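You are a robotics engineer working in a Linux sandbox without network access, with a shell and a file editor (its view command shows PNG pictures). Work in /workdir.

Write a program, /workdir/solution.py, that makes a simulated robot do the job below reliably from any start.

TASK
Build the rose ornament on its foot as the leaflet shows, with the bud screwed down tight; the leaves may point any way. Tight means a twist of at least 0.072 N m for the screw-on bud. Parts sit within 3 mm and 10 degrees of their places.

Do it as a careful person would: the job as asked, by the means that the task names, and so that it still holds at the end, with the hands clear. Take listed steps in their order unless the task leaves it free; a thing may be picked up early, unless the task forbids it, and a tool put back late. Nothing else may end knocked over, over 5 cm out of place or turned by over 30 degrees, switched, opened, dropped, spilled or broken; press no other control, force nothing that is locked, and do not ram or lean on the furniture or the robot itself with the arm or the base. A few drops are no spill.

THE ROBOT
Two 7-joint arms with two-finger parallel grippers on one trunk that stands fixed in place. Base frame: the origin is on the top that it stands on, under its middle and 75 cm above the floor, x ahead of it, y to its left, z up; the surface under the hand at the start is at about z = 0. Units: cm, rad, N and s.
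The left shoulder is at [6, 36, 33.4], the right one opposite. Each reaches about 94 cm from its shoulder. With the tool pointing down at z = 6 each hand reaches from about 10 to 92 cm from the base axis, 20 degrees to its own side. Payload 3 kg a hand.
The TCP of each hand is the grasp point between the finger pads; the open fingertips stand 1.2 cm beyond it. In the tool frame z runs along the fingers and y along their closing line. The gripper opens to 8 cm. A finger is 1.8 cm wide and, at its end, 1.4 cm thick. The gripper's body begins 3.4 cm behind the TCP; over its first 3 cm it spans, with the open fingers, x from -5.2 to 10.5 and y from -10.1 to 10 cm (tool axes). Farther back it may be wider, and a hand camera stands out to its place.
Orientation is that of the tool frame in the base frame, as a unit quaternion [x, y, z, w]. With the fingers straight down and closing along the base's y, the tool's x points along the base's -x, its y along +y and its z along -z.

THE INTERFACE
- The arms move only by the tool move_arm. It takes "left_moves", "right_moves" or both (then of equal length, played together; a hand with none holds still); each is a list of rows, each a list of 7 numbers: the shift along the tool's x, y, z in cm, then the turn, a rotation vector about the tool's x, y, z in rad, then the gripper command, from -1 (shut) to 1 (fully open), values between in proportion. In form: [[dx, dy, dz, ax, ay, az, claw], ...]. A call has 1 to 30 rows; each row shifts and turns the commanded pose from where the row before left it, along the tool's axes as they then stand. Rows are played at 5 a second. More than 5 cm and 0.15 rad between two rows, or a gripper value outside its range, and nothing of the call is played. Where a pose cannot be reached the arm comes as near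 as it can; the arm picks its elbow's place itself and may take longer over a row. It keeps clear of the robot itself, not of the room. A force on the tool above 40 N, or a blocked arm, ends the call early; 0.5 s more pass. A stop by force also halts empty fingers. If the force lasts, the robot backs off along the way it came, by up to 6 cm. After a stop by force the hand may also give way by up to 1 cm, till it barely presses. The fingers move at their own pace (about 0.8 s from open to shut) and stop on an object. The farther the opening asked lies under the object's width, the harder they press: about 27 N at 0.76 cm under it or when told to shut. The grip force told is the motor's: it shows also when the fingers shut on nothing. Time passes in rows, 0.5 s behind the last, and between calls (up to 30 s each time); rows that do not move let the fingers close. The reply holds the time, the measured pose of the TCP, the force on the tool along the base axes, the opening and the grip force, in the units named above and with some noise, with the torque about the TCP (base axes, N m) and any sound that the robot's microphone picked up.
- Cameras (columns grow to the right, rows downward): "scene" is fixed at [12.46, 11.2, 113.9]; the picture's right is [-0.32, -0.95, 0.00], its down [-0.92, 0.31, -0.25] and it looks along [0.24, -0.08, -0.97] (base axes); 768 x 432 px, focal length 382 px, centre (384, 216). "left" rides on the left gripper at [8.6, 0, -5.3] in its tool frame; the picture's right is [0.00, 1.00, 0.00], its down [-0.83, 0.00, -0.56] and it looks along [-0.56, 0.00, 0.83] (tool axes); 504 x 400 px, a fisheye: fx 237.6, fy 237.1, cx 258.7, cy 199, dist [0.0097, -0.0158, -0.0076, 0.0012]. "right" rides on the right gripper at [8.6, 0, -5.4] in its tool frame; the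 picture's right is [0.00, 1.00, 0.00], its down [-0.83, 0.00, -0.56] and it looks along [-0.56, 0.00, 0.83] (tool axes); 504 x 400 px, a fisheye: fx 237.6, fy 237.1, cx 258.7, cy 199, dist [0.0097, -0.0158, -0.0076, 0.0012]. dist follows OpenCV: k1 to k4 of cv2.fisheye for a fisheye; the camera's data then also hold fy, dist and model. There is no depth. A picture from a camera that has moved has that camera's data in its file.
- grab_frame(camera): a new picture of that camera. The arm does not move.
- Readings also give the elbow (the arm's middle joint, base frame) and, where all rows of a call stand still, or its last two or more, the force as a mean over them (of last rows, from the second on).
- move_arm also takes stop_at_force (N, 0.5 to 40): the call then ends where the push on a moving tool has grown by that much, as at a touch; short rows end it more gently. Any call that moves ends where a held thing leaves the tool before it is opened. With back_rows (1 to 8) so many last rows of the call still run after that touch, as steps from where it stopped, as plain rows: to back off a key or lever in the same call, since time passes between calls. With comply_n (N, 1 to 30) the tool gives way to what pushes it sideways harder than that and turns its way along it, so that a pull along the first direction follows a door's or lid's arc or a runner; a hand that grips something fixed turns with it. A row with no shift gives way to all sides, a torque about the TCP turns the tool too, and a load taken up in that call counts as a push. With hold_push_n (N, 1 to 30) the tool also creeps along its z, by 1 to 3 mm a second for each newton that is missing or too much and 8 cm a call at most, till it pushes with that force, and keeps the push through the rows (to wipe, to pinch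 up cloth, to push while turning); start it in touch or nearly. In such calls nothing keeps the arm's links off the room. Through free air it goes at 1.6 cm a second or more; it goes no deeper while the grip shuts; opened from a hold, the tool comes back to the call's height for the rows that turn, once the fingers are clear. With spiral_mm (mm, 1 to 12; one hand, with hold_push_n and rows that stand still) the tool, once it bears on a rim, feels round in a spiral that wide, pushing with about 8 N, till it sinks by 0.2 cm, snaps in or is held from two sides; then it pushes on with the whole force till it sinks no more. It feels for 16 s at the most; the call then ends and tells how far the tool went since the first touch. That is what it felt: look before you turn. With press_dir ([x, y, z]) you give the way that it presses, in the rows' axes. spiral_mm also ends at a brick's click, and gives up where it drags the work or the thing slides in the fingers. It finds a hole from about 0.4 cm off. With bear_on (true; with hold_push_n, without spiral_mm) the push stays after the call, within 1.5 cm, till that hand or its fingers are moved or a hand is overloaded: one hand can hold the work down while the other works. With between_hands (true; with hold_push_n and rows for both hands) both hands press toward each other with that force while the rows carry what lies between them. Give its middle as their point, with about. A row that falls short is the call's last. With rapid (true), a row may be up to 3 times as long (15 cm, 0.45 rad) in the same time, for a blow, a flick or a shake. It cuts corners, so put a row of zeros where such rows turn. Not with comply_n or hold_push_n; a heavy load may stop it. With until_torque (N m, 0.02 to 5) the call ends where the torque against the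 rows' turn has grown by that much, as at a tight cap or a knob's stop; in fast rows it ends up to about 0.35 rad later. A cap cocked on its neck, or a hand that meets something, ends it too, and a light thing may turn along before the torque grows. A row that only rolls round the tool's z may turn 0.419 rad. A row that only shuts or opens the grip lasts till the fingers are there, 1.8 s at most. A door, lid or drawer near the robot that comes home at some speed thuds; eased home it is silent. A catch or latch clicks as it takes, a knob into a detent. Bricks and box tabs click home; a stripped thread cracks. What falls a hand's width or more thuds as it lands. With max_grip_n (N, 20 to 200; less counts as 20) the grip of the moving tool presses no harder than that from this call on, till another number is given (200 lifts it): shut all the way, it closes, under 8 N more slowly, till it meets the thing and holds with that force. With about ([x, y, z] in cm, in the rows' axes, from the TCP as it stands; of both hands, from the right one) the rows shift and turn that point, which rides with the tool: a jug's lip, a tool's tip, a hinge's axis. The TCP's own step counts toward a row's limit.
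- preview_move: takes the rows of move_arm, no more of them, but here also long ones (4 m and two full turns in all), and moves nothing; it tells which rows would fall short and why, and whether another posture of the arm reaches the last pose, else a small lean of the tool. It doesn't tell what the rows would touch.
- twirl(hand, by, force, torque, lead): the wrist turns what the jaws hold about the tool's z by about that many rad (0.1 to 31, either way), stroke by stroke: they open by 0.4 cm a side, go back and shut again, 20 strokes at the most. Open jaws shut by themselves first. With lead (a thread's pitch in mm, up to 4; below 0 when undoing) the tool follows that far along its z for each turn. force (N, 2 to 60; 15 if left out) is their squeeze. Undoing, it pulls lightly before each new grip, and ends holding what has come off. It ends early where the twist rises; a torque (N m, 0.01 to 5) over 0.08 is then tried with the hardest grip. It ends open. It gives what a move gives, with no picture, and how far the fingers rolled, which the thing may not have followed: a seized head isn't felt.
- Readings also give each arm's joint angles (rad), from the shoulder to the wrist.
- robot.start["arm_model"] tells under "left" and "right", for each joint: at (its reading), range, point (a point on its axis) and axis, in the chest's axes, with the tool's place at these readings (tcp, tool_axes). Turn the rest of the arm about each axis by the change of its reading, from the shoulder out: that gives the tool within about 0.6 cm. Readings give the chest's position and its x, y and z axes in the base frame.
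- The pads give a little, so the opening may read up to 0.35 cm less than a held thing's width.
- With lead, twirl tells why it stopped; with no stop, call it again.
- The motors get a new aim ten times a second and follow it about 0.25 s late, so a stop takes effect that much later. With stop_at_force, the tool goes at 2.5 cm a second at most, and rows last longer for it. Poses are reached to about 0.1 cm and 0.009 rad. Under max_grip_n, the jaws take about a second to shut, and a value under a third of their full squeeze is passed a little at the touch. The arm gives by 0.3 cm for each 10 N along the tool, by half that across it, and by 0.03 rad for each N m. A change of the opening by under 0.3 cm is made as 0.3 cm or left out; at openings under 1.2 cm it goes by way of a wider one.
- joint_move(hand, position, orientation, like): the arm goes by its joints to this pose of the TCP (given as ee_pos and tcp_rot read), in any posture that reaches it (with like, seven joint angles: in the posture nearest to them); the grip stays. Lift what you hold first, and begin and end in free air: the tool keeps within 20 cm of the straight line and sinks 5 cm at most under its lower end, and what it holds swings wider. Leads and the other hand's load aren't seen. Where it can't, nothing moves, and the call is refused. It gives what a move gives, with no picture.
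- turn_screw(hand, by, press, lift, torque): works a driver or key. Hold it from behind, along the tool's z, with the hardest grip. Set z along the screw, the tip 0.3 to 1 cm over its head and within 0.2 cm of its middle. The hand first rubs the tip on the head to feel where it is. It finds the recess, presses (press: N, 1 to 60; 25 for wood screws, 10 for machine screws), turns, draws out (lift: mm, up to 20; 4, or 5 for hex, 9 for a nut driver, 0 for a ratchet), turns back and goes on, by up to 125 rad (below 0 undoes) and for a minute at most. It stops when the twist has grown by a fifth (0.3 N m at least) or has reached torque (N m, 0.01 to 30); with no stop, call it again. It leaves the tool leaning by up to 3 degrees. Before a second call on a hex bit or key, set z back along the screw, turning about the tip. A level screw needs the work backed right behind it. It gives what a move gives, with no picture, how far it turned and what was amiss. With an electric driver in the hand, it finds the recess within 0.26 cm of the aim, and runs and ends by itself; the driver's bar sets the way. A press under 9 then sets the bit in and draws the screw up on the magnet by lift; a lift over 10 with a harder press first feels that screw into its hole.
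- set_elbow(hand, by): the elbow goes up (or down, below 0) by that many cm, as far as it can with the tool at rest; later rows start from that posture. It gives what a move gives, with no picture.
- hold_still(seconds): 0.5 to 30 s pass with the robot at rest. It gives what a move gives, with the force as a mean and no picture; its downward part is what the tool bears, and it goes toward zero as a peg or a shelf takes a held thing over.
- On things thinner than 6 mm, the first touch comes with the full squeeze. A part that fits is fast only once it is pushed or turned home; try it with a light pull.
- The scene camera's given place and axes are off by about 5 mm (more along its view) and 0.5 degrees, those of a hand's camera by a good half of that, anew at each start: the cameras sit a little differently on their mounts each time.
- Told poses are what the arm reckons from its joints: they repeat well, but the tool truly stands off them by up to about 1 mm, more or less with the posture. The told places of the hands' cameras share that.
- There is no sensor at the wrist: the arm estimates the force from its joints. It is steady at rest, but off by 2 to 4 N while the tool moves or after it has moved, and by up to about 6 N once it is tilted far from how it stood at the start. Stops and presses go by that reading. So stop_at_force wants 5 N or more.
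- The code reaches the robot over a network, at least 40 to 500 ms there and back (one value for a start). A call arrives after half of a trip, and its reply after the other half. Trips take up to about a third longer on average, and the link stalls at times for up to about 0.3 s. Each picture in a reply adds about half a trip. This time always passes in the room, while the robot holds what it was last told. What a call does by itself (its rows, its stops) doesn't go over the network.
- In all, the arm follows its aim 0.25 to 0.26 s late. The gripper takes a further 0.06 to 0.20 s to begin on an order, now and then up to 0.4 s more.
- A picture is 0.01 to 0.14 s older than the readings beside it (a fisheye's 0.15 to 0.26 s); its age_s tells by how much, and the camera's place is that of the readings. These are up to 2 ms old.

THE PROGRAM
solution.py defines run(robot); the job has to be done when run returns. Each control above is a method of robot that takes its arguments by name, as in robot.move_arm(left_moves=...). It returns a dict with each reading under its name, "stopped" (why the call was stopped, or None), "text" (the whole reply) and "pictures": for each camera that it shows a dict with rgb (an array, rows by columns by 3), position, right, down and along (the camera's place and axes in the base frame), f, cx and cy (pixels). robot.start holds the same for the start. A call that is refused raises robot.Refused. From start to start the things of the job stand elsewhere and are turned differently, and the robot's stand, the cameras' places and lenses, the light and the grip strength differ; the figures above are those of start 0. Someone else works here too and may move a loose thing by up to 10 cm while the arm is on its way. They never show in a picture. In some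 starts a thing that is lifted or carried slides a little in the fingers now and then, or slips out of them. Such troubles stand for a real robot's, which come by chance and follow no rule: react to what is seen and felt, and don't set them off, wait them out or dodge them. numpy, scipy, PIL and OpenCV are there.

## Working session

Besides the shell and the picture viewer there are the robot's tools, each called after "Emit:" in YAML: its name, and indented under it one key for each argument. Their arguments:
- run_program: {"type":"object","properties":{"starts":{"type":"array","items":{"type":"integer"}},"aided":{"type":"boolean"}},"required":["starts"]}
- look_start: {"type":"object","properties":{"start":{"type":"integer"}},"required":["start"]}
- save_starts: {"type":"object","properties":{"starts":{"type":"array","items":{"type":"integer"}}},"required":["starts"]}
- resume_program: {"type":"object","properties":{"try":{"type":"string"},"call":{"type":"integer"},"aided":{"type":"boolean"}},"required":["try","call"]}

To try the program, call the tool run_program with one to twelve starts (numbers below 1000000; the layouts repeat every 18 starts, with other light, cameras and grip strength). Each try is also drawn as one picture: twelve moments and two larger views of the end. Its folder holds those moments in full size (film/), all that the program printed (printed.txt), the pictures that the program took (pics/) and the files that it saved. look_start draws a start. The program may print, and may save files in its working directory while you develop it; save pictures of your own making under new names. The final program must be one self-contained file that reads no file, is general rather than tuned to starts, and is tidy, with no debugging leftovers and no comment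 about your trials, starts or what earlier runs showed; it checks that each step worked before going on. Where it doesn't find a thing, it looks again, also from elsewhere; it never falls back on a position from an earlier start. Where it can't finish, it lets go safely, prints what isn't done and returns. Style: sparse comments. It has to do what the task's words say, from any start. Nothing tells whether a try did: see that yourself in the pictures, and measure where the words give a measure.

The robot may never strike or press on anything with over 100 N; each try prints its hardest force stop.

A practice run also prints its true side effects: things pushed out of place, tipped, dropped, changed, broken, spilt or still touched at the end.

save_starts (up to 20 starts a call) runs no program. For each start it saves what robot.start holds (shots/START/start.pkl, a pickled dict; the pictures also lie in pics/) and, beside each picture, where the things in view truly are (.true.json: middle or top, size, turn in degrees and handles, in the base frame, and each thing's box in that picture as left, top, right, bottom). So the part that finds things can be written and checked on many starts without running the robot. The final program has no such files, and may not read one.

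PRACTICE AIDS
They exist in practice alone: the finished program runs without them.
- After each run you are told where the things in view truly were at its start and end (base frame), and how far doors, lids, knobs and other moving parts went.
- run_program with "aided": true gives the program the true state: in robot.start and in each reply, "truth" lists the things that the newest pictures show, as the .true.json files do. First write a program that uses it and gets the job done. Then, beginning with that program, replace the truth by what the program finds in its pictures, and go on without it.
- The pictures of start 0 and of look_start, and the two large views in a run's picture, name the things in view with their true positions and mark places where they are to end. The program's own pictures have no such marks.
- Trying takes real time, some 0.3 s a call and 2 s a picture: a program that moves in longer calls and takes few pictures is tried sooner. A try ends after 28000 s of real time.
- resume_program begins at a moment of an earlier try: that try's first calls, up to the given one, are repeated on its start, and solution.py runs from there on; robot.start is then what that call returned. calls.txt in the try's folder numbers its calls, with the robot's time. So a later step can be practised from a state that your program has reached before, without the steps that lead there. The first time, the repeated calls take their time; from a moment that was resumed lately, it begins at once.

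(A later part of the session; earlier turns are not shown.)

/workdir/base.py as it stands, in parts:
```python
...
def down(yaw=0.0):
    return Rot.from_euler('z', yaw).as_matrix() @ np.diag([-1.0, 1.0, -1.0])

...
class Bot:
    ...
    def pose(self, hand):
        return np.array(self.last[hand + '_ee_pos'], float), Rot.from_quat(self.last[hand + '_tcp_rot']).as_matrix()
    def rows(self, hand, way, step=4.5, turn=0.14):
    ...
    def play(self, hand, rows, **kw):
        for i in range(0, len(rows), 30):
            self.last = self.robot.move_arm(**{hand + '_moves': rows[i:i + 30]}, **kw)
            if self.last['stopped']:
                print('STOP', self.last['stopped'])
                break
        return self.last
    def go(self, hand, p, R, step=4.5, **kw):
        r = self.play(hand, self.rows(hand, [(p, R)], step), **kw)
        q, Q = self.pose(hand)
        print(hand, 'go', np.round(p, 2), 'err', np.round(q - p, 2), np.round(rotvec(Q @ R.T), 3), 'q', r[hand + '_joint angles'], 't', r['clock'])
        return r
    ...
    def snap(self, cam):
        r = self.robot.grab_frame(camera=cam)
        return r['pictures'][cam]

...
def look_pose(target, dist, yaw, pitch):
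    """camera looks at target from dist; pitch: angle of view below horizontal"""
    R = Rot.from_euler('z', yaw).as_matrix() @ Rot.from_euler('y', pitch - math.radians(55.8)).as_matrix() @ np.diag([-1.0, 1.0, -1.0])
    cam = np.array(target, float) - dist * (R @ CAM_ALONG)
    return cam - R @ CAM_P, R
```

View /workdir/m0.png

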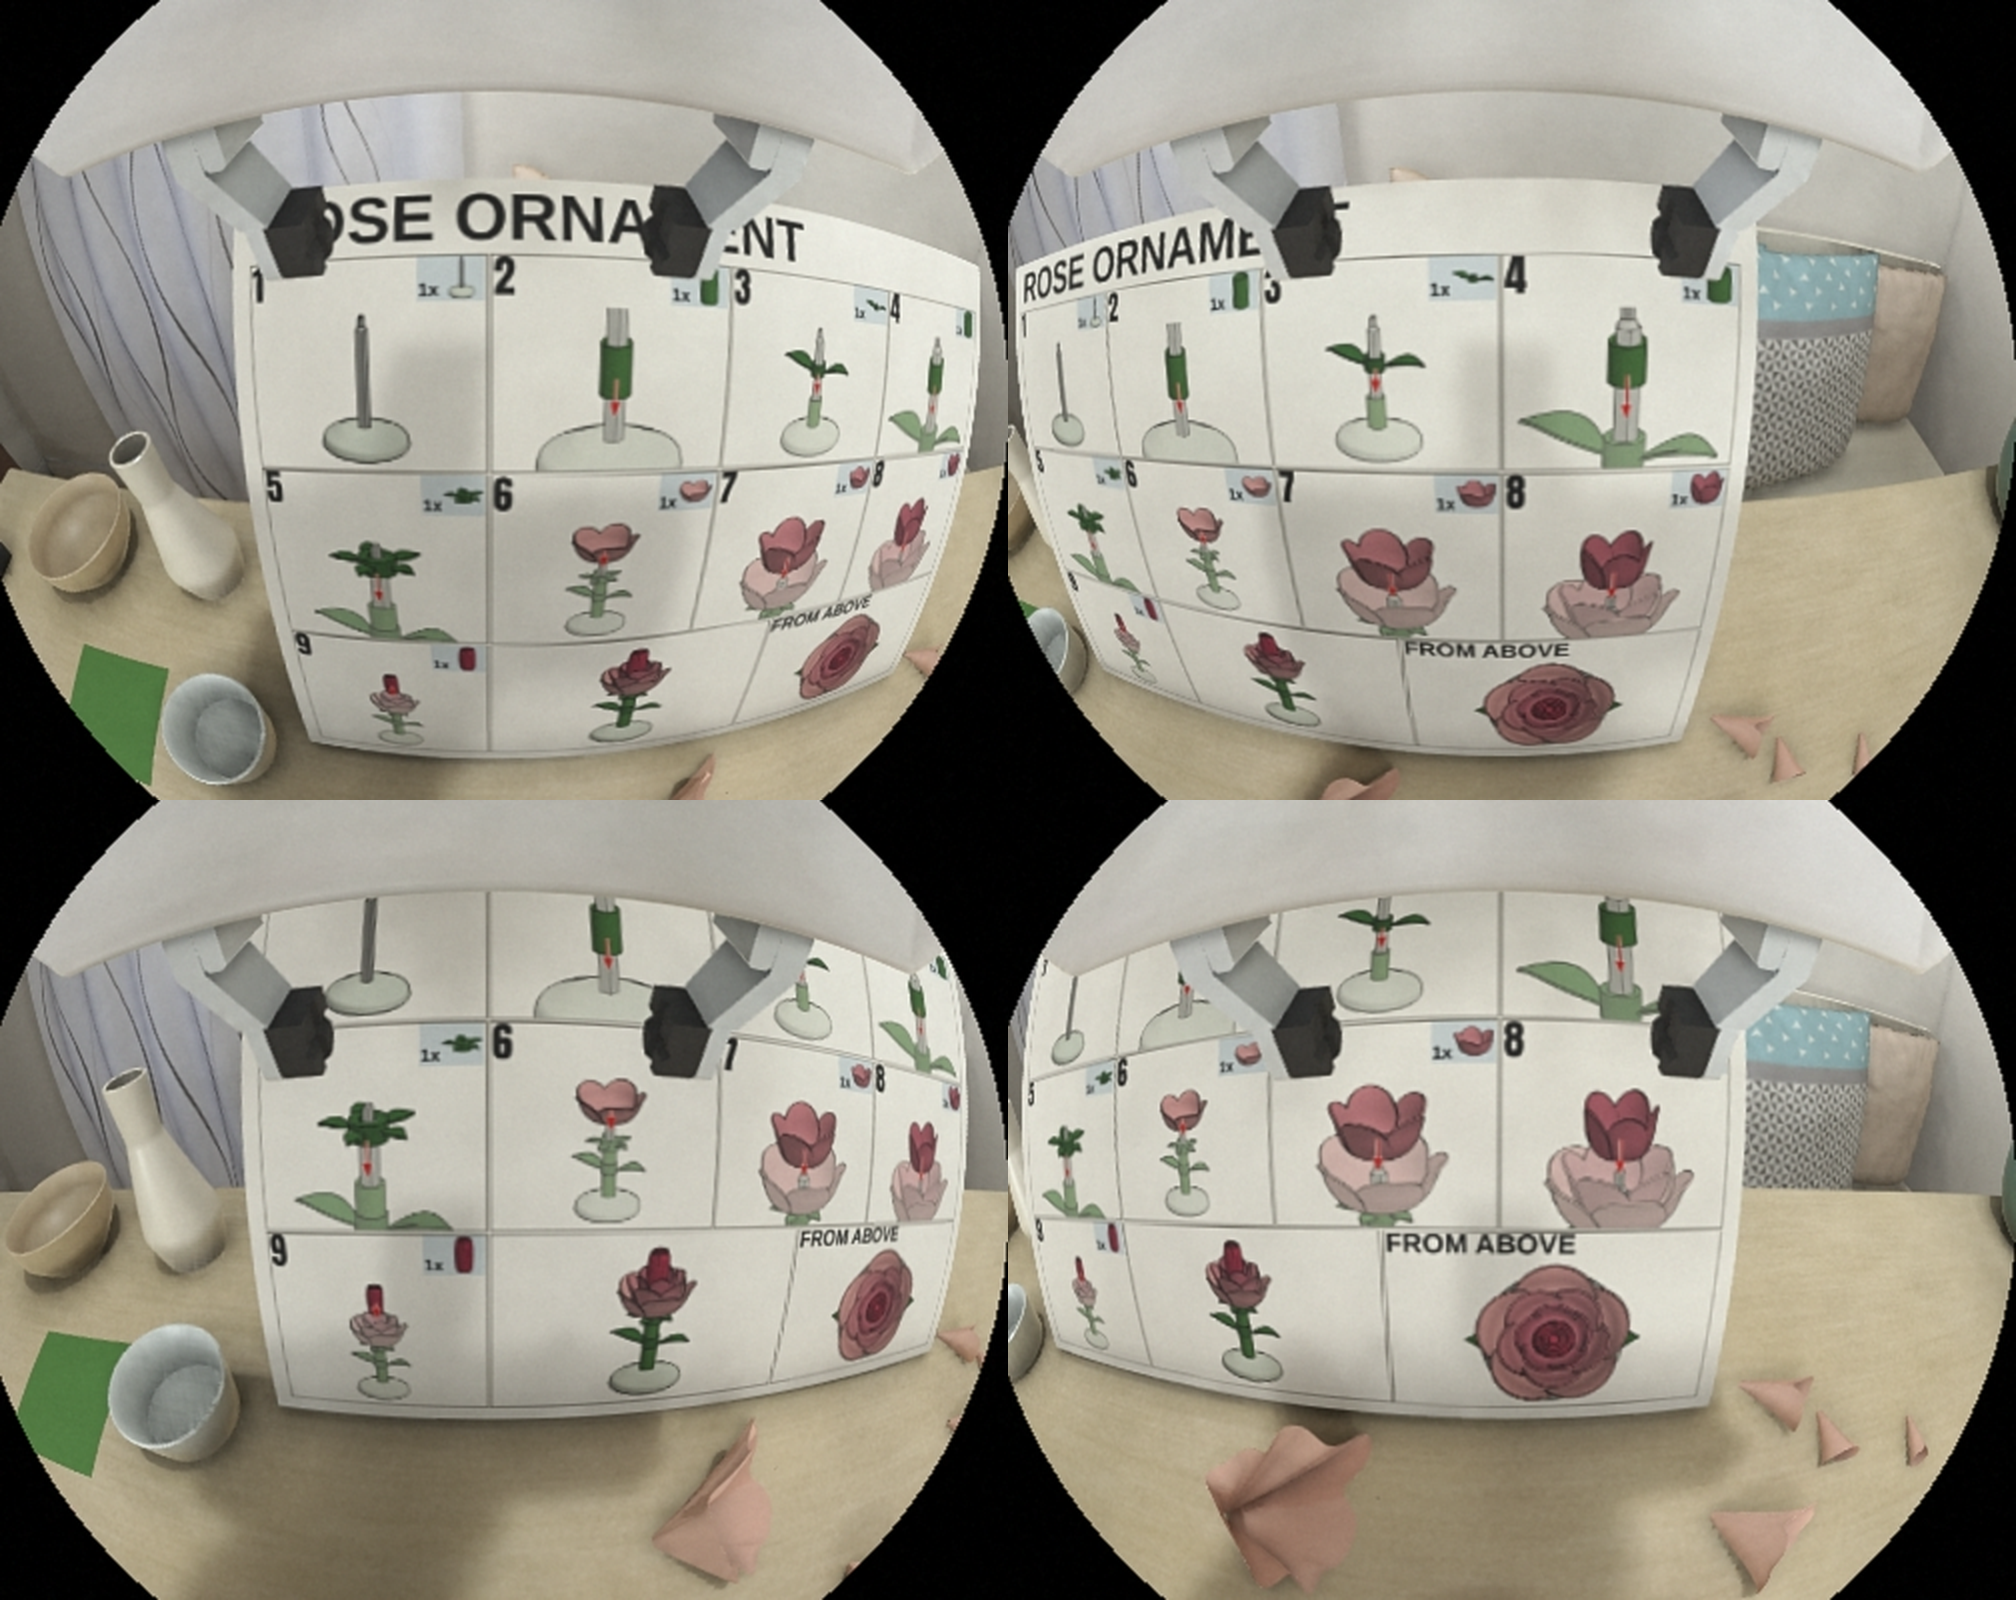

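```bash
cd /workdir; cat >> base.py <<'E'

import pickle, sys
class Log:
    def __init__(self):
        self.shots = []
        self.f = open('log.txt', 'w')
    def __call__(self, *a):
        print(*a, file=self.f, flush=True)
def quiet():
    sys.stdout = open('log.txt', 'w', buffering=1)
def keep(store, tag, b, hand):
    pic = b.snap(hand)
    p, R = b.pose(hand)
    store.append(dict(tag=tag, hand=hand, pic=dict(pic), p=p, R=R, w=b.last[hand + '_grip_width']))
def dump(store):
    pickle.dump(store, open('store.pkl', 'wb'))
E
cat base.py > solution.py; cat >> solution.py <<'E'

def run(robot):
    quiet()
    b = Bot(robot)
    S = []
    def view(hand, tag, tgt, d, yaw, pitch):
        p, R = look_pose(tgt, d, math.radians(yaw), math.radians(pitch))
        q, Q = b.pose(hand)
        hi = max(q[2], p[2], 26 if tag == 'stem' else 14)
        b.play(hand, b.rows(hand, [([q[0], q[1], hi], Q), ([p[0], p[1], hi], R), (p, R), (p, R)]))
        print(tag, np.round(p, 1), np.round(b.pose(hand)[0] - p, 2), b.last[hand + '_joint angles'])
        keep(S, tag, b, hand)
    b.go('left', [45, 20, 30], down())
    for tag, tgt, yaws in (('large', [35.8, 38.7, 3], (0, -60)), ('small', [33.4, 17.1, 3], (0, -60)), ('sepal', [22.1, 13.6, 2], (-20, -70))):
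        view('left', tag, tgt, 14, yaws[0], 90)
        view('left', tag, tgt, 15, yaws[0], 55.8)
        view('left', tag, tgt, 15, yaws[1], 55.8)
    b.go('left', [35, 15, 30], down(-1))
    for yaw in (-90, -45, 0):
        view('left', 'stem', [21.7, -1.9, 17.5], 11, yaw, 90)
        view('left', 'stem', [21.7, -1.9, 16], 13, yaw, 55.8)
    view('left', 'stem', [21.7, -1.9, 14], 14, -45, 25)
    b.go('left', b.pose('left')[0] + [0, 0, 10], b.pose('left')[1])
    b.go('left', [45, 30, 30], down())
    b.go('right', [42, -22, 32], down())
    for tag, tgt, yaws in (('leaf', [35.8, -14.5, 2], (0, 70)), ('short', [31.1, -22.7, 3], (20,)), ('bud', [21.5, -15.1, 2.5], (10, 60)), ('medium', [35.7, -36.6, 3], (70,))):
        view('right', tag, tgt, 14, yaws[0], 90) if tag != 'bud' else None
        for y in yaws:
            view('right', tag, tgt, 15, y, 55.8)
    dump(S)
E
python3 -c "
from base import *
for a in (([21.7, -1.9, 17.5], 11, 0, 90),([21.7, -1.9, 16], 13, 0, 55.8),([21.7, -1.9, 14], 14, -45, 25),([35.8, 38.7, 3],14,0,90),([35.7, -36.6, 3],15,70,55.8),([35.7, -36.6, 3],14,70,90),([21.5, -15.1, 2.5],15,60,55.8)):
    p,R=look_pose(a[0],a[1],math.radians(a[2]),math.radians(a[3])); print(p,R[:,2])
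"
```

```text
[25.83076376 -1.9        19.28225242] [-0.56208338  0.         -0.82708057]
[22.9901 -1.9    21.4497] [ 0.  0. -1.]
[19.86948635 -0.06948635 19.76401249] [ 0.36206898 -0.36206898 -0.8589599 ]
[39.92992177 38.7         7.78216965] [-0.56208338  0.         -0.82708057]
[ 35.75660433 -36.44448087  10.1035    ] [ 0.  0. -1.]
[ 37.11251644 -32.71914299   7.78216965] [-0.19224384 -0.5281856  -0.82708057]
[ 21.58275   -14.9566728   9.6035   ] [ 0.  0. -1.]
```

```bash
cd /workdir; sed -i "s/\[35.7, -36.6, 3\], (70,))/[35.7, -36.6, 3], (0, 25))/; s/if tag != 'bud' else None/if tag not in ('bud', 'medium') else None/" solution.py; tail -8 solution.py
```

```text
    b.go('left', b.pose('left')[0] + [0, 0, 10], b.pose('left')[1])
    b.go('left', [45, 30, 30], down())
    b.go('right', [42, -22, 32], down())
    for tag, tgt, yaws in (('leaf', [35.8, -14.5, 2], (0, 70)), ('short', [31.1, -22.7, 3], (20,)), ('bud', [21.5, -15.1, 2.5], (10, 60)), ('medium', [35.7, -36.6, 3], (0, 25))):
        view('right', tag, tgt, 14, yaws[0], 90) if tag not in ('bud', 'medium') else None
        for y in yaws:
            view('right', tag, tgt, 15, y, 55.8)
    dump(S)
```

Emit:
run_program:
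  starts: [0]

```text
start 0: the program ran to its end; ended at 83 s after 55 calls; force stops 0; side effects: none; picture: runs/003_start0/film.png
truly, at the start (base frame, cm): ornament foot middle [21.7, -1.9, 8.7], turned 71.0 degrees; long stem sleeve middle [20.0, 24.7, 2.9], turned -90.0 degrees; leaf collar middle [35.8, -14.5, 1.9], turned 8.0 degrees; short stem sleeve middle [31.1, -22.7, 2.2], turned -177.0 degrees; sepal star middle [22.1, 13.6, 1.7], turned -12.0 degrees; large petal cup middle [35.8, 38.7, 3.2], turned -127.0 degrees; medium petal cup middle [35.7, -36.6, 3.1], turned -112.0 degrees; small petal cup middle [33.4, 17.1, 2.9], turned -123.0 degrees; screw-on bud middle [21.5, -15.1, 2.5], turned 1.0 degrees; glue nozzle middle [48.0, -34.5, 16.9], turned to 120.0 degrees (shut 0.0, open 120.0); glue bottle collar middle [48.0, -34.5, 15.0], turned -128.0 degrees; bird house ornament middle [50.9, -60.7, 13.8], turned -144.0 degrees; glue bottle middle [48.0, -34.5, 7.8], turned -128.0 degrees; oval sign middle [50.0, -59.5, 9.1], turned -144.0 degrees; orange middle [64.7, -52.6, 10.6], turned -41.0 degrees; orange middle [67.4, -59.1, 16.4], turned -90.0 degrees
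truly, at the end (base frame, cm): ornament foot middle [21.7, -1.9, 8.7], turned 71.0 degrees; long stem sleeve middle [20.0, 24.7, 2.9], turned -90.0 degrees; leaf collar middle [35.8, -14.5, 1.9], turned 8.0 degrees; short stem sleeve middle [31.1, -22.7, 2.2], turned -177.0 degrees; sepal star middle [22.1, 13.6, 1.7], turned -12.0 degrees; large petal cup middle [35.8, 38.7, 3.2], turned -127.0 degrees; medium petal cup middle [35.7, -36.6, 3.1], turned -112.0 degrees; small petal cup middle [33.4, 17.1, 2.9], turned -123.0 degrees; screw-on bud middle [21.5, -15.1, 2.5], turned 1.0 degrees; parts board middle [26.8, -27.7, 0.5], turned -93.0 degrees; narrow three-petal cone middle [42.9, 1.4, 2.7], its own corners [[40.3, 4.3, 0.2], [41.7, -2.4, 0.2], [45.4, -1.4, 0.2], [46.0, 4.1, 0.1]], 67% lying open; glue bottle collar middle [48.0, -34.5, 15.0], turned -128.0 degrees; glue nozzle middle [48.0, -34.5, 16.9], turned to 120.0 degrees (shut 0.0, open 120.0); paper snip middle [20.0, 8.9, 0.0], its own corners [[19.8, 9.0, 0.0], [20.0, 8.7, 0.0], [20.3, 8.8, 0.0], [20.1, 9.2, 0.0]], 100% lying open; glue bottle middle [48.0, -34.5, 7.8], turned -128.0 degrees; paper bud middle [52.0, -16.9, 0.4], its own corners [[50.4, -15.8, 0.5], [50.2, -17.2, 0.5], [53.5, -17.5, 0.2], [53.6, -17.1, 0.2]], 100% lying open
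truly, parts that move: glue nozzle turns from 0 (shut) to 120 (open) degrees: 120 at the start, 120 to 120 on the way, 120 at the end
```

```bash
cd /workdir; cat runs/003_start0/log.txt; cat > viz.py <<'E'
import numpy as np, cv2, pickle
def project(pic, P):
    P = np.asarray(P, float)
    M = np.array([pic['right'], pic['down'], pic['along']])
    c = (P - pic['position']) @ M.T
    r = np.hypot(c[..., 0], c[..., 1]) + 1e-12
    th = np.arctan2(r, c[..., 2]); k = pic['dist']; t2 = th * th
    td = th * (1 + t2 * (k[0] + t2 * (k[1] + t2 * (k[2] + t2 * k[3]))))
    return np.stack([pic['cx'] + pic['f'] * td * c[..., 0] / r, pic['cy'] + pic['fy'] * td * c[..., 1] / r], -1)
def rectify(pic, tgt, half, n=400, up=None):
    tgt = np.asarray(tgt, float)
    z = tgt - pic['position']; z /= np.linalg.norm(z)
    x = np.cross(z, [0, 0, 1.0]) if abs(z[2]) < 0.97 else np.cross(z, [1.0, 0, 0])
    x /= np.linalg.norm(x); y = np.cross(z, x)
    g = np.linspace(-half, half, n)
    P = tgt + g[None, :, None] * x + g[:, None, None] * y
    uv = project(pic, P).astype(np.float32)
    return cv2.remap(pic['rgb'], uv[..., 0], uv[..., 1], cv2.INTER_CUBIC)
def sheet(ims, cols, name):
    h = max(i.shape[0] for i in ims); w = max(i.shape[1] for i in ims)
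    W = np.zeros((h * ((len(ims) + cols - 1) // cols), w * cols, 3), np.uint8)
    for i, im in enumerate(ims):
        W[i // cols * h:i // cols * h + im.shape[0], i % cols * w:i % cols * w + im.shape[1]] = im
    cv2.imwrite(name, W[..., ::-1])
E
python3 -c "
from viz import *
S=pickle.load(open('runs/003_start0/store.pkl','rb'))
T=dict(large=([35.8,38.7,3],7),small=([33.4,17.1,3],4),sepal=([22.1,13.6,1.7],4.5),stem=([21.7,-1.9,16],3),leaf=([35.8,-14.5,2],7.5),short=([31.1,-22.7,2.2],2.5),bud=([21.5,-15.1,2.5],4),medium=([35.7,-36.6,3],5.5))
ims=[rectify(s['pic'],*T[s['tag']],n=480) for s in S]
sheet(ims[:9],3,'m0.png'); sheet(ims[9:16],4,'m1.png'); sheet(ims[16:],3,'m2.png')
"
```

```text
left go [45 20 30] err [-0.05  0.01 -0.06] [-0.004  0.    -0.002] q [0.478, -0.346, -0.087, 2.527, -0.033, 0.956, 0.414] t 1.6
large [39.9 38.7  7.8] [0.01 0.11 0.12] [0.326, 0.265, -0.375, 2.491, 0.07, 1.002, -0.117]
large [36.  38.7 10.1] [ 0.02 -0.02 -0.02] [0.251, -0.152, -0.419, 3.025, -0.25, 0.264, 0.072]
large [35.9 38.6 10.1] [ 0.03 -0.03  0.05] [0.463, -0.176, -0.679, 3.021, -0.417, 0.278, -0.853]
small [37.5 17.1  7.8] [ 0.   -0.01  0.02] [0.724, 0.297, -0.274, 2.431, 0.384, 1.021, 0.141]
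small [33.6 17.1 10.1] [-0.02  0.06 -0.02] [0.737, -0.068, -0.147, 2.936, -0.028, 0.267, 0.611]
small [33.5 17.  10.1] [ 0.02  0.02 -0.  ] [0.885, -0.068, -0.302, 2.927, -0.079, 0.284, -0.384]
sepal [26.  12.2  6.8] [-0.03 -0.04 -0.  ] [0.981, 0.211, -0.197, 2.615, 0.351, 0.909, 0.122]
sepal [22.3 13.5  9.1] [ 0.03 -0.02 -0.01] [-0.101, -0.361, 1.386, 3.011, 1.077, 0.405, -0.119]
sepal [22.2 13.4  9.1] [-0.06  0.04 -0.03] [-0.075, -0.346, 1.36, 3.014, 1.056, 0.393, -0.965]
left go [35 15 30] err [0.03 0.   0.06] [-0.001 -0.002  0.001] q [-0.229, -0.794, 0.803, 2.665, 0.593, 1.161, -0.86] t 32.0
stem [21.7 -6.  19.3] [-0.09  0.   -0.09] [0.445, 0.367, 0.883, 2.094, -0.389, 1.447, -0.014]
stem [21.7 -3.2 21.4] [-0.04 -0.02 -0.02] [0.363, -0.272, 0.85, 2.611, 0.307, 0.742, -0.611]
stem [24.6 -4.8 19.3] [ 0.11  0.01 -0.  ] [0.248, 0.347, 0.862, 2.117, -0.056, 1.358, 0.403]
stem [22.6 -2.8 21.4] [-0.09  0.05  0.07] [0.258, -0.312, 0.935, 2.613, 0.377, 0.752, 0.103]
stem [25.8 -1.9 19.3] [ 0.04 -0.02 -0.05] [0.098, 0.103, 0.82, 2.37, 0.438, 1.121, 0.653]
stem [23.  -1.9 21.4] [ 0.06 -0.04  0.03] [0.122, -0.401, 1.061, 2.621, 0.504, 0.785, 0.777]
stem [19.9 -0.1 19.8] [-0.02 -0.04 -0.1 ] [0.501, -0.4, 1.026, 2.997, 0.63, -0.047, 0.143]
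left go [19.85 -0.11 29.66] err [-0.06  0.09  0.04] [0. 0. 0.] q [0.658, -0.808, 0.773, 2.932, 0.599, 0.433, 0.101] t 54.8
left go [45 30 30] err [ 0.02 -0.06  0.02] [-0.002  0.006  0.   ] q [-0.129, -0.443, 0.274, 2.595, 0.141, 0.984, 0.04] t 57.2
right go [ 42 -22  32] err [-0.06  0.02 -0.01] [-0.004  0.    -0.002] q [0.031, -0.51, 0.323, 2.587, 0.175, 1.051, 0.229] t 58.9
leaf [ 39.9 -14.5   6.8] [0.04 0.12 0.06] [0.119, 0.393, 0.337, 2.33, 0.161, 0.984, 0.339]
leaf [ 36.  -14.5   9.1] [-0.03 -0.01  0.06] [0.138, 0.052, 0.463, 2.819, -0.082, 0.281, 0.679]
leaf [ 35.9 -14.3   9.1] [-0.01  0.02 -0.06] [0.279, 0.054, 0.33, 2.824, -0.087, 0.26, -0.531]
short [ 35.  -21.3   7.8] [-0.   -0.01  0.02] [0.087, 0.234, 0.34, 2.541, -0.028, 0.979, 0.117]
short [ 31.3 -22.6  10.1] [ 0.05 -0.02  0.04] [-0.347, -0.291, 1.089, 3.023, 0.799, 0.365, -0.396]
bud [ 21.7 -15.1   9.6] [-0.05  0.   -0.06] [-0.094, -1.309, 1.656, 3.016, 1.625, 1.299, -0.136]
bud [ 21.6 -15.    9.6] [ 0.04  0.01 -0.02] [-0.103, -1.251, 1.641, 3.012, 1.599, 1.248, -1.019]
medium [ 35.9 -36.6  10.1] [-12.93  20.05   3.94] [-0.133, -1.723, 1.546, 3.03, 1.555, 1.726, -0.984]
medium [ 35.8 -36.5  10.1] [-12.31  19.24   3.94] [-0.164, -1.717, 1.545, 3.035, 1.553, 1.723, -0.993]
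```

View /workdir/m0.png

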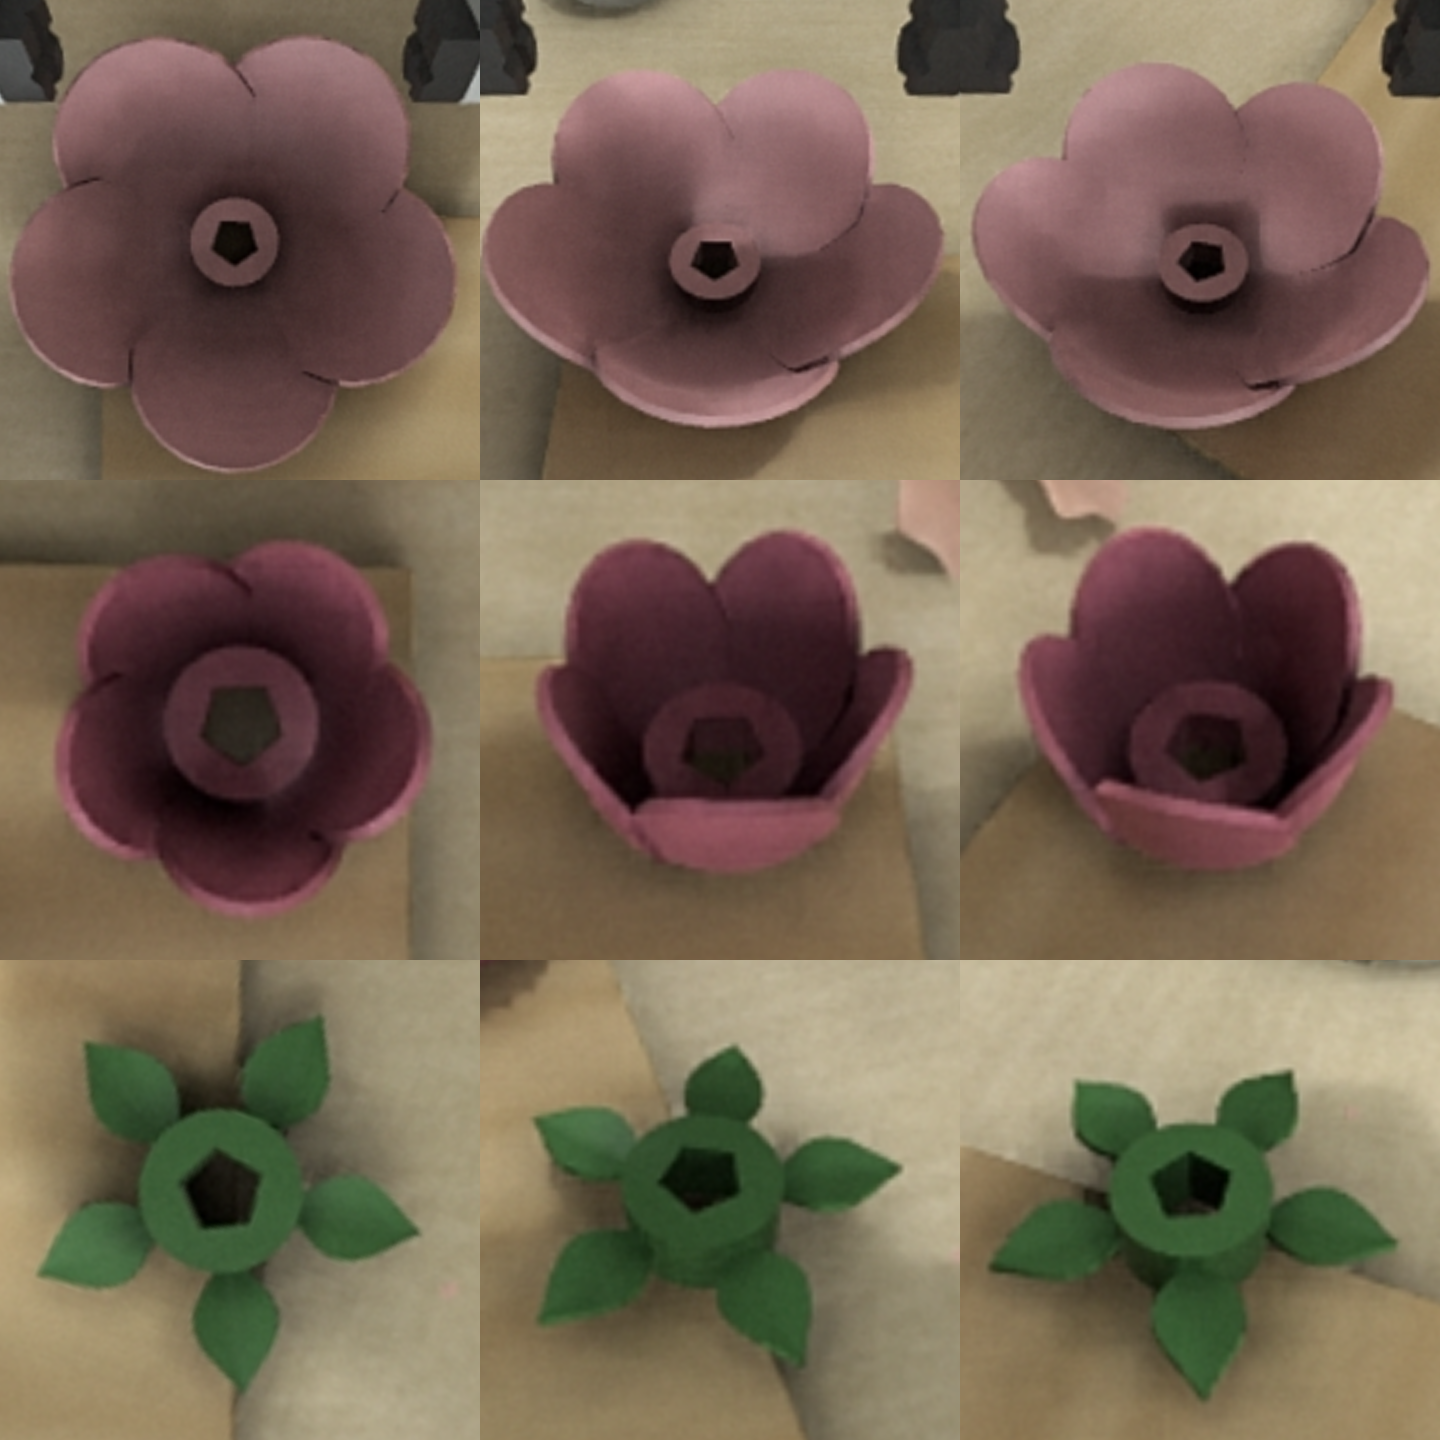

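View /workdir/m1.png

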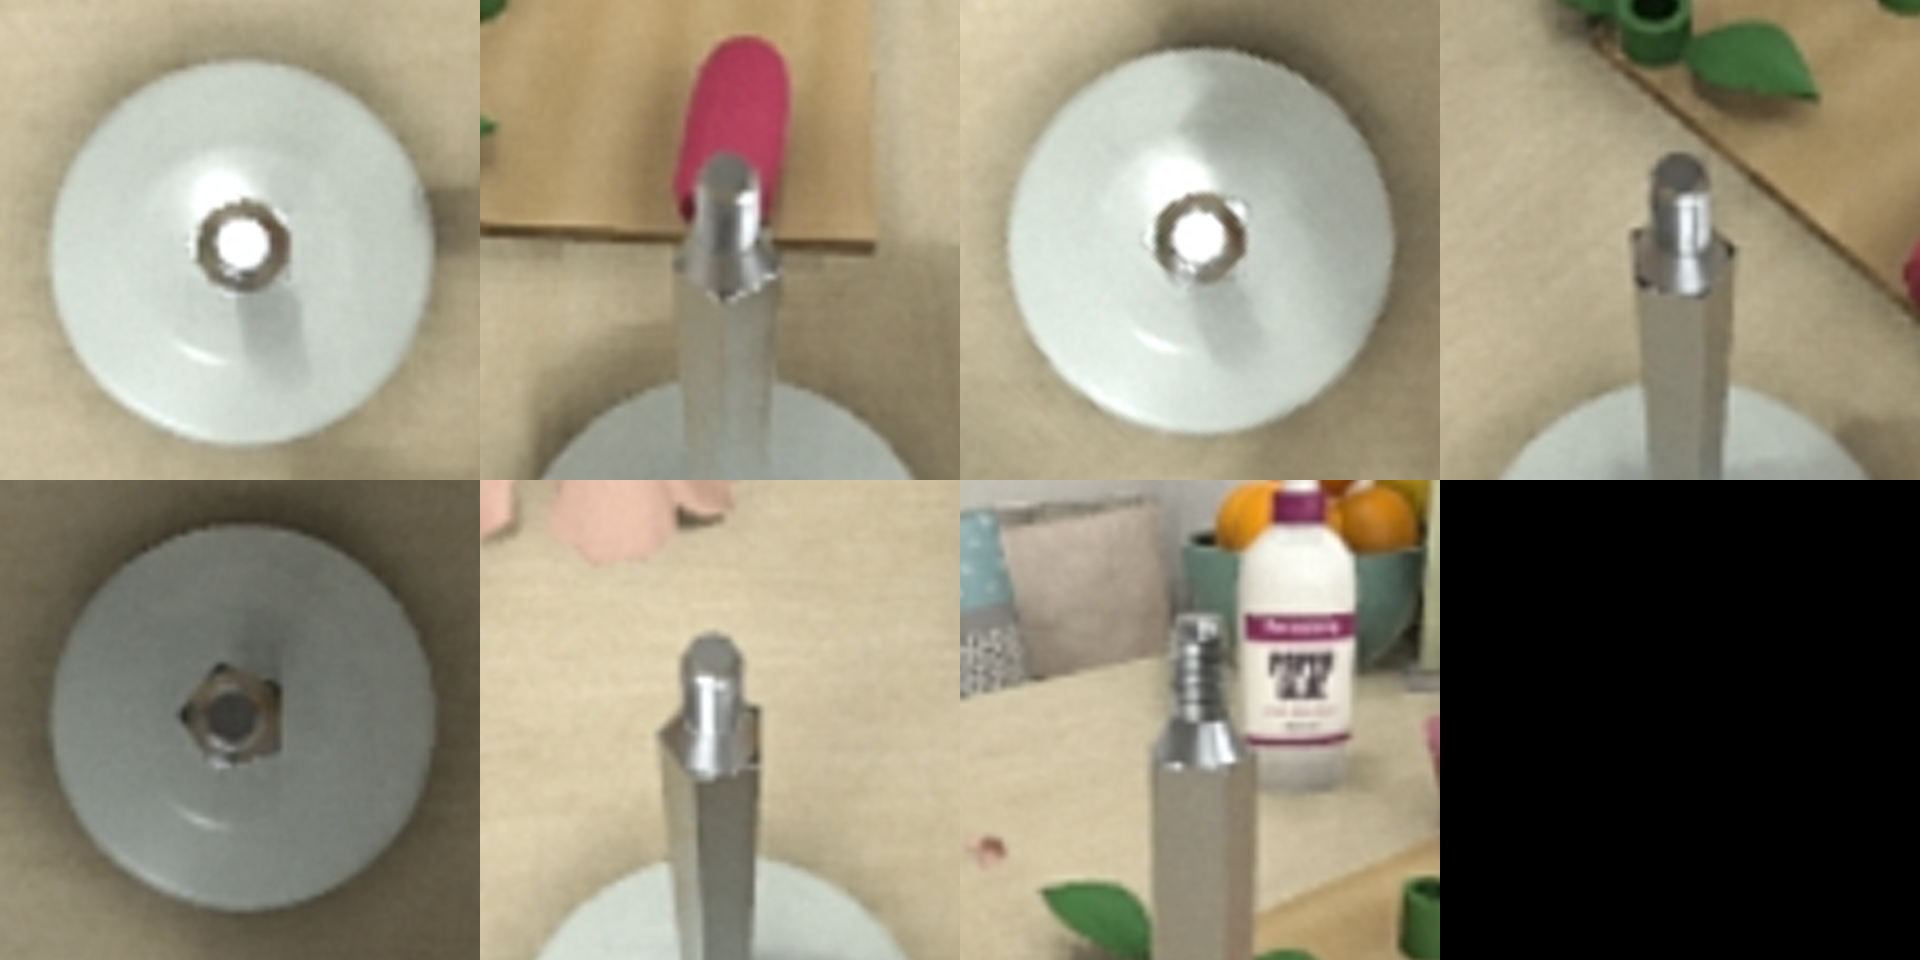

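View /workdir/m2.png

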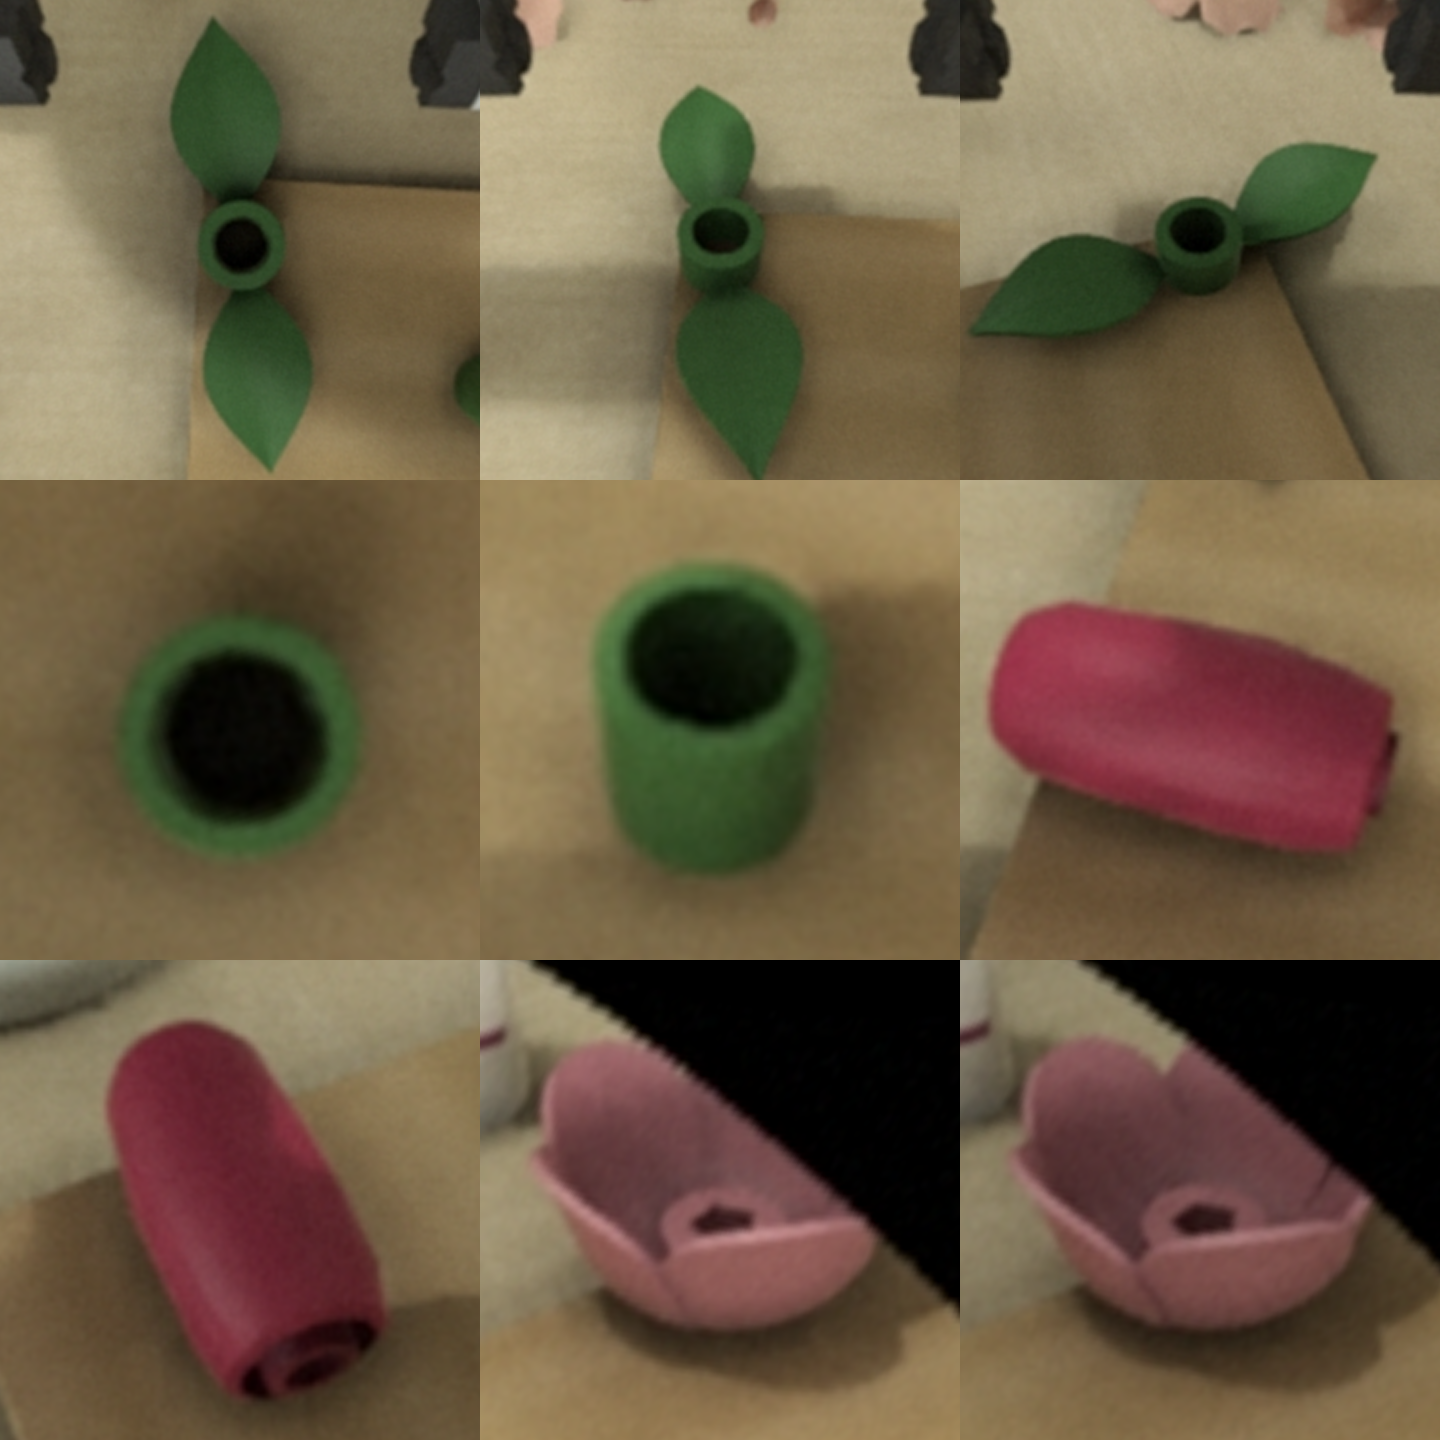

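```bash
cd /workdir; python3 -c "
from viz import *
from scipy.spatial.transform import Rotation as Rot
ims=[]
for s in range(18):
    d=pickle.load(open(f'shots/{s}/start.pkl','rb'))
    for h in ('left','right'):
        p=d['pictures'][h]; R=Rot.from_quat(d[h+'_tcp_rot']).as_matrix(); t=np.array(d[h+'_ee_pos'])
        if s<9: print(s,h,np.round(R.T@(p['position']-t),2),np.round(R.T@p['along'],4),np.round(R.T@p['right'],4),p['f'],p['fy'],p['cx'],p['cy'],p['rgb'].shape,d[h+'_grip_width'])
        if s<6:
            im=cv2.resize(p['rgb'][230:380,60:460],None,fx=2.4,fy=2.4,interpolation=cv2.INTER_CUBIC)
            for y in (-4,4):
              for x in (-.9,.9):
                for z in (1.2,-0.6):
                    u=(project(p,t+R@np.array([x,y,z]))-[60,230]+.5)*2.4-.5
                    cv2.circle(im,(int(u[0]*16),int(u[1]*16)),32,(255,0,0),-1,cv2.LINE_AA,4)
            ims.append(im)
sheet(ims[:8],2,'m0.png')
"
```

```text
0 left [ 8.6   0.05 -5.32] [-0.5624 -0.0012  0.8268] [-1.6e-03  1.0e+00  4.0e-04] 237.6 237.1 258.7 199.0 (400, 504, 3) 7.99
0 right [ 8.68  0.01 -5.48] [-5.622e-01 -8.000e-04  8.270e-01] [-1.3e-03  1.0e+00  1.0e-04] 237.6 237.1 258.7 199.0 (400, 504, 3) 7.99
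1 left [ 8.61  0.06 -5.37] [-5.630e-01 -5.000e-04  8.265e-01] [-7.e-04  1.e+00  0.e+00] 237.6 237.1 258.7 199.0 (400, 504, 3) 8.0
1 right [ 8.68  0.06 -5.51] [-5.634e-01 -8.000e-04  8.262e-01] [-0.0014  1.     -0.    ] 237.6 237.1 258.7 199.0 (400, 504, 3) 8.0
2 left [ 8.68  0.01 -5.38] [-0.5628 -0.0013  0.8266] [-1.5e-03  1.0e+00  6.0e-04] 237.6 237.1 258.7 199.0 (400, 504, 3) 8.0
2 right [ 8.7  -0.03 -5.52] [-5.626e-01 -8.000e-04  8.266e-01] [-1.3e-03  1.0e+00  2.0e-04] 237.6 237.1 258.7 199.0 (400, 504, 3) 8.0
3 left [ 8.59  0.09 -5.35] [-0.563  -0.001   0.8264] [-1.1e-03  1.0e+00  5.0e-04] 237.6 237.1 258.7 199.0 (400, 504, 3) 7.99
3 right [ 8.64  0.09 -5.54] [-0.5632 -0.0012  0.8264] [-1.8e-03  1.0e+00  2.0e-04] 237.6 237.1 258.7 199.0 (400, 504, 3) 7.99
4 left [ 8.63 -0.05 -5.37] [-5.627e-01  4.000e-04  8.267e-01] [ 0.e+00  1.e+00 -5.e-04] 237.6 237.1 258.7 199.0 (400, 504, 3) 7.99
4 right [ 8.59 -0.08 -5.55] [-5.630e-01  7.000e-04  8.265e-01] [-3.0e-04  1.0e+00 -1.1e-03] 237.6 237.1 258.7 199.0 (400, 504, 3) 7.99
5 left [ 8.62  0.1  -5.35] [-0.5628  0.0015  0.8267] [ 6.0e-04  1.0e+00 -1.5e-03] 237.6 237.1 258.7 199.0 (400, 504, 3) 8.0
5 right [ 8.68  0.06 -5.52] [-0.5625  0.0013  0.8268] [ 6.0e-04  1.0e+00 -1.2e-03] 237.6 237.1 258.7 199.0 (400, 504, 3) 8.0
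6 left [ 8.59 -0.03 -5.36] [-5.630e-01 -3.000e-04  8.264e-01] [-1.2e-03  1.0e+00 -4.0e-04] 237.6 237.1 258.7 199.0 (400, 504, 3) 8.01
6 right [ 8.5  -0.03 -5.42] [-5.640e-01  2.000e-04  8.258e-01] [1.e-03 1.e+00 3.e-04] 237.6 237.1 258.7 199.0 (400, 504, 3) 8.01
7 left [ 8.68 -0.06 -5.39] [-0.5626 -0.0013  0.8267] [-2.0e-04  1.0e+00  1.4e-03] 237.6 237.1 258.7 199.0 (400, 504, 3) 8.0
7 right [ 8.6  -0.05 -5.54] [-0.5617 -0.0017  0.8273] [-0.0013  1.      0.0012] 237.6 237.1 258.7 199.0 (400, 504, 3) 8.0
8 left [ 8.65 -0.07 -5.35] [-0.5638 -0.0012  0.826 ] [-4.0e-04  1.0e+00  1.1e-03] 237.6 237.1 258.7 199.0 (400, 504, 3) 8.0
8 right [ 8.56 -0.08 -5.55] [-5.628e-01  2.000e-04  8.265e-01] [ 0.e+00  1.e+00 -3.e-04] 237.6 237.1 258.7 199.0 (400, 504, 3) 8.0
```

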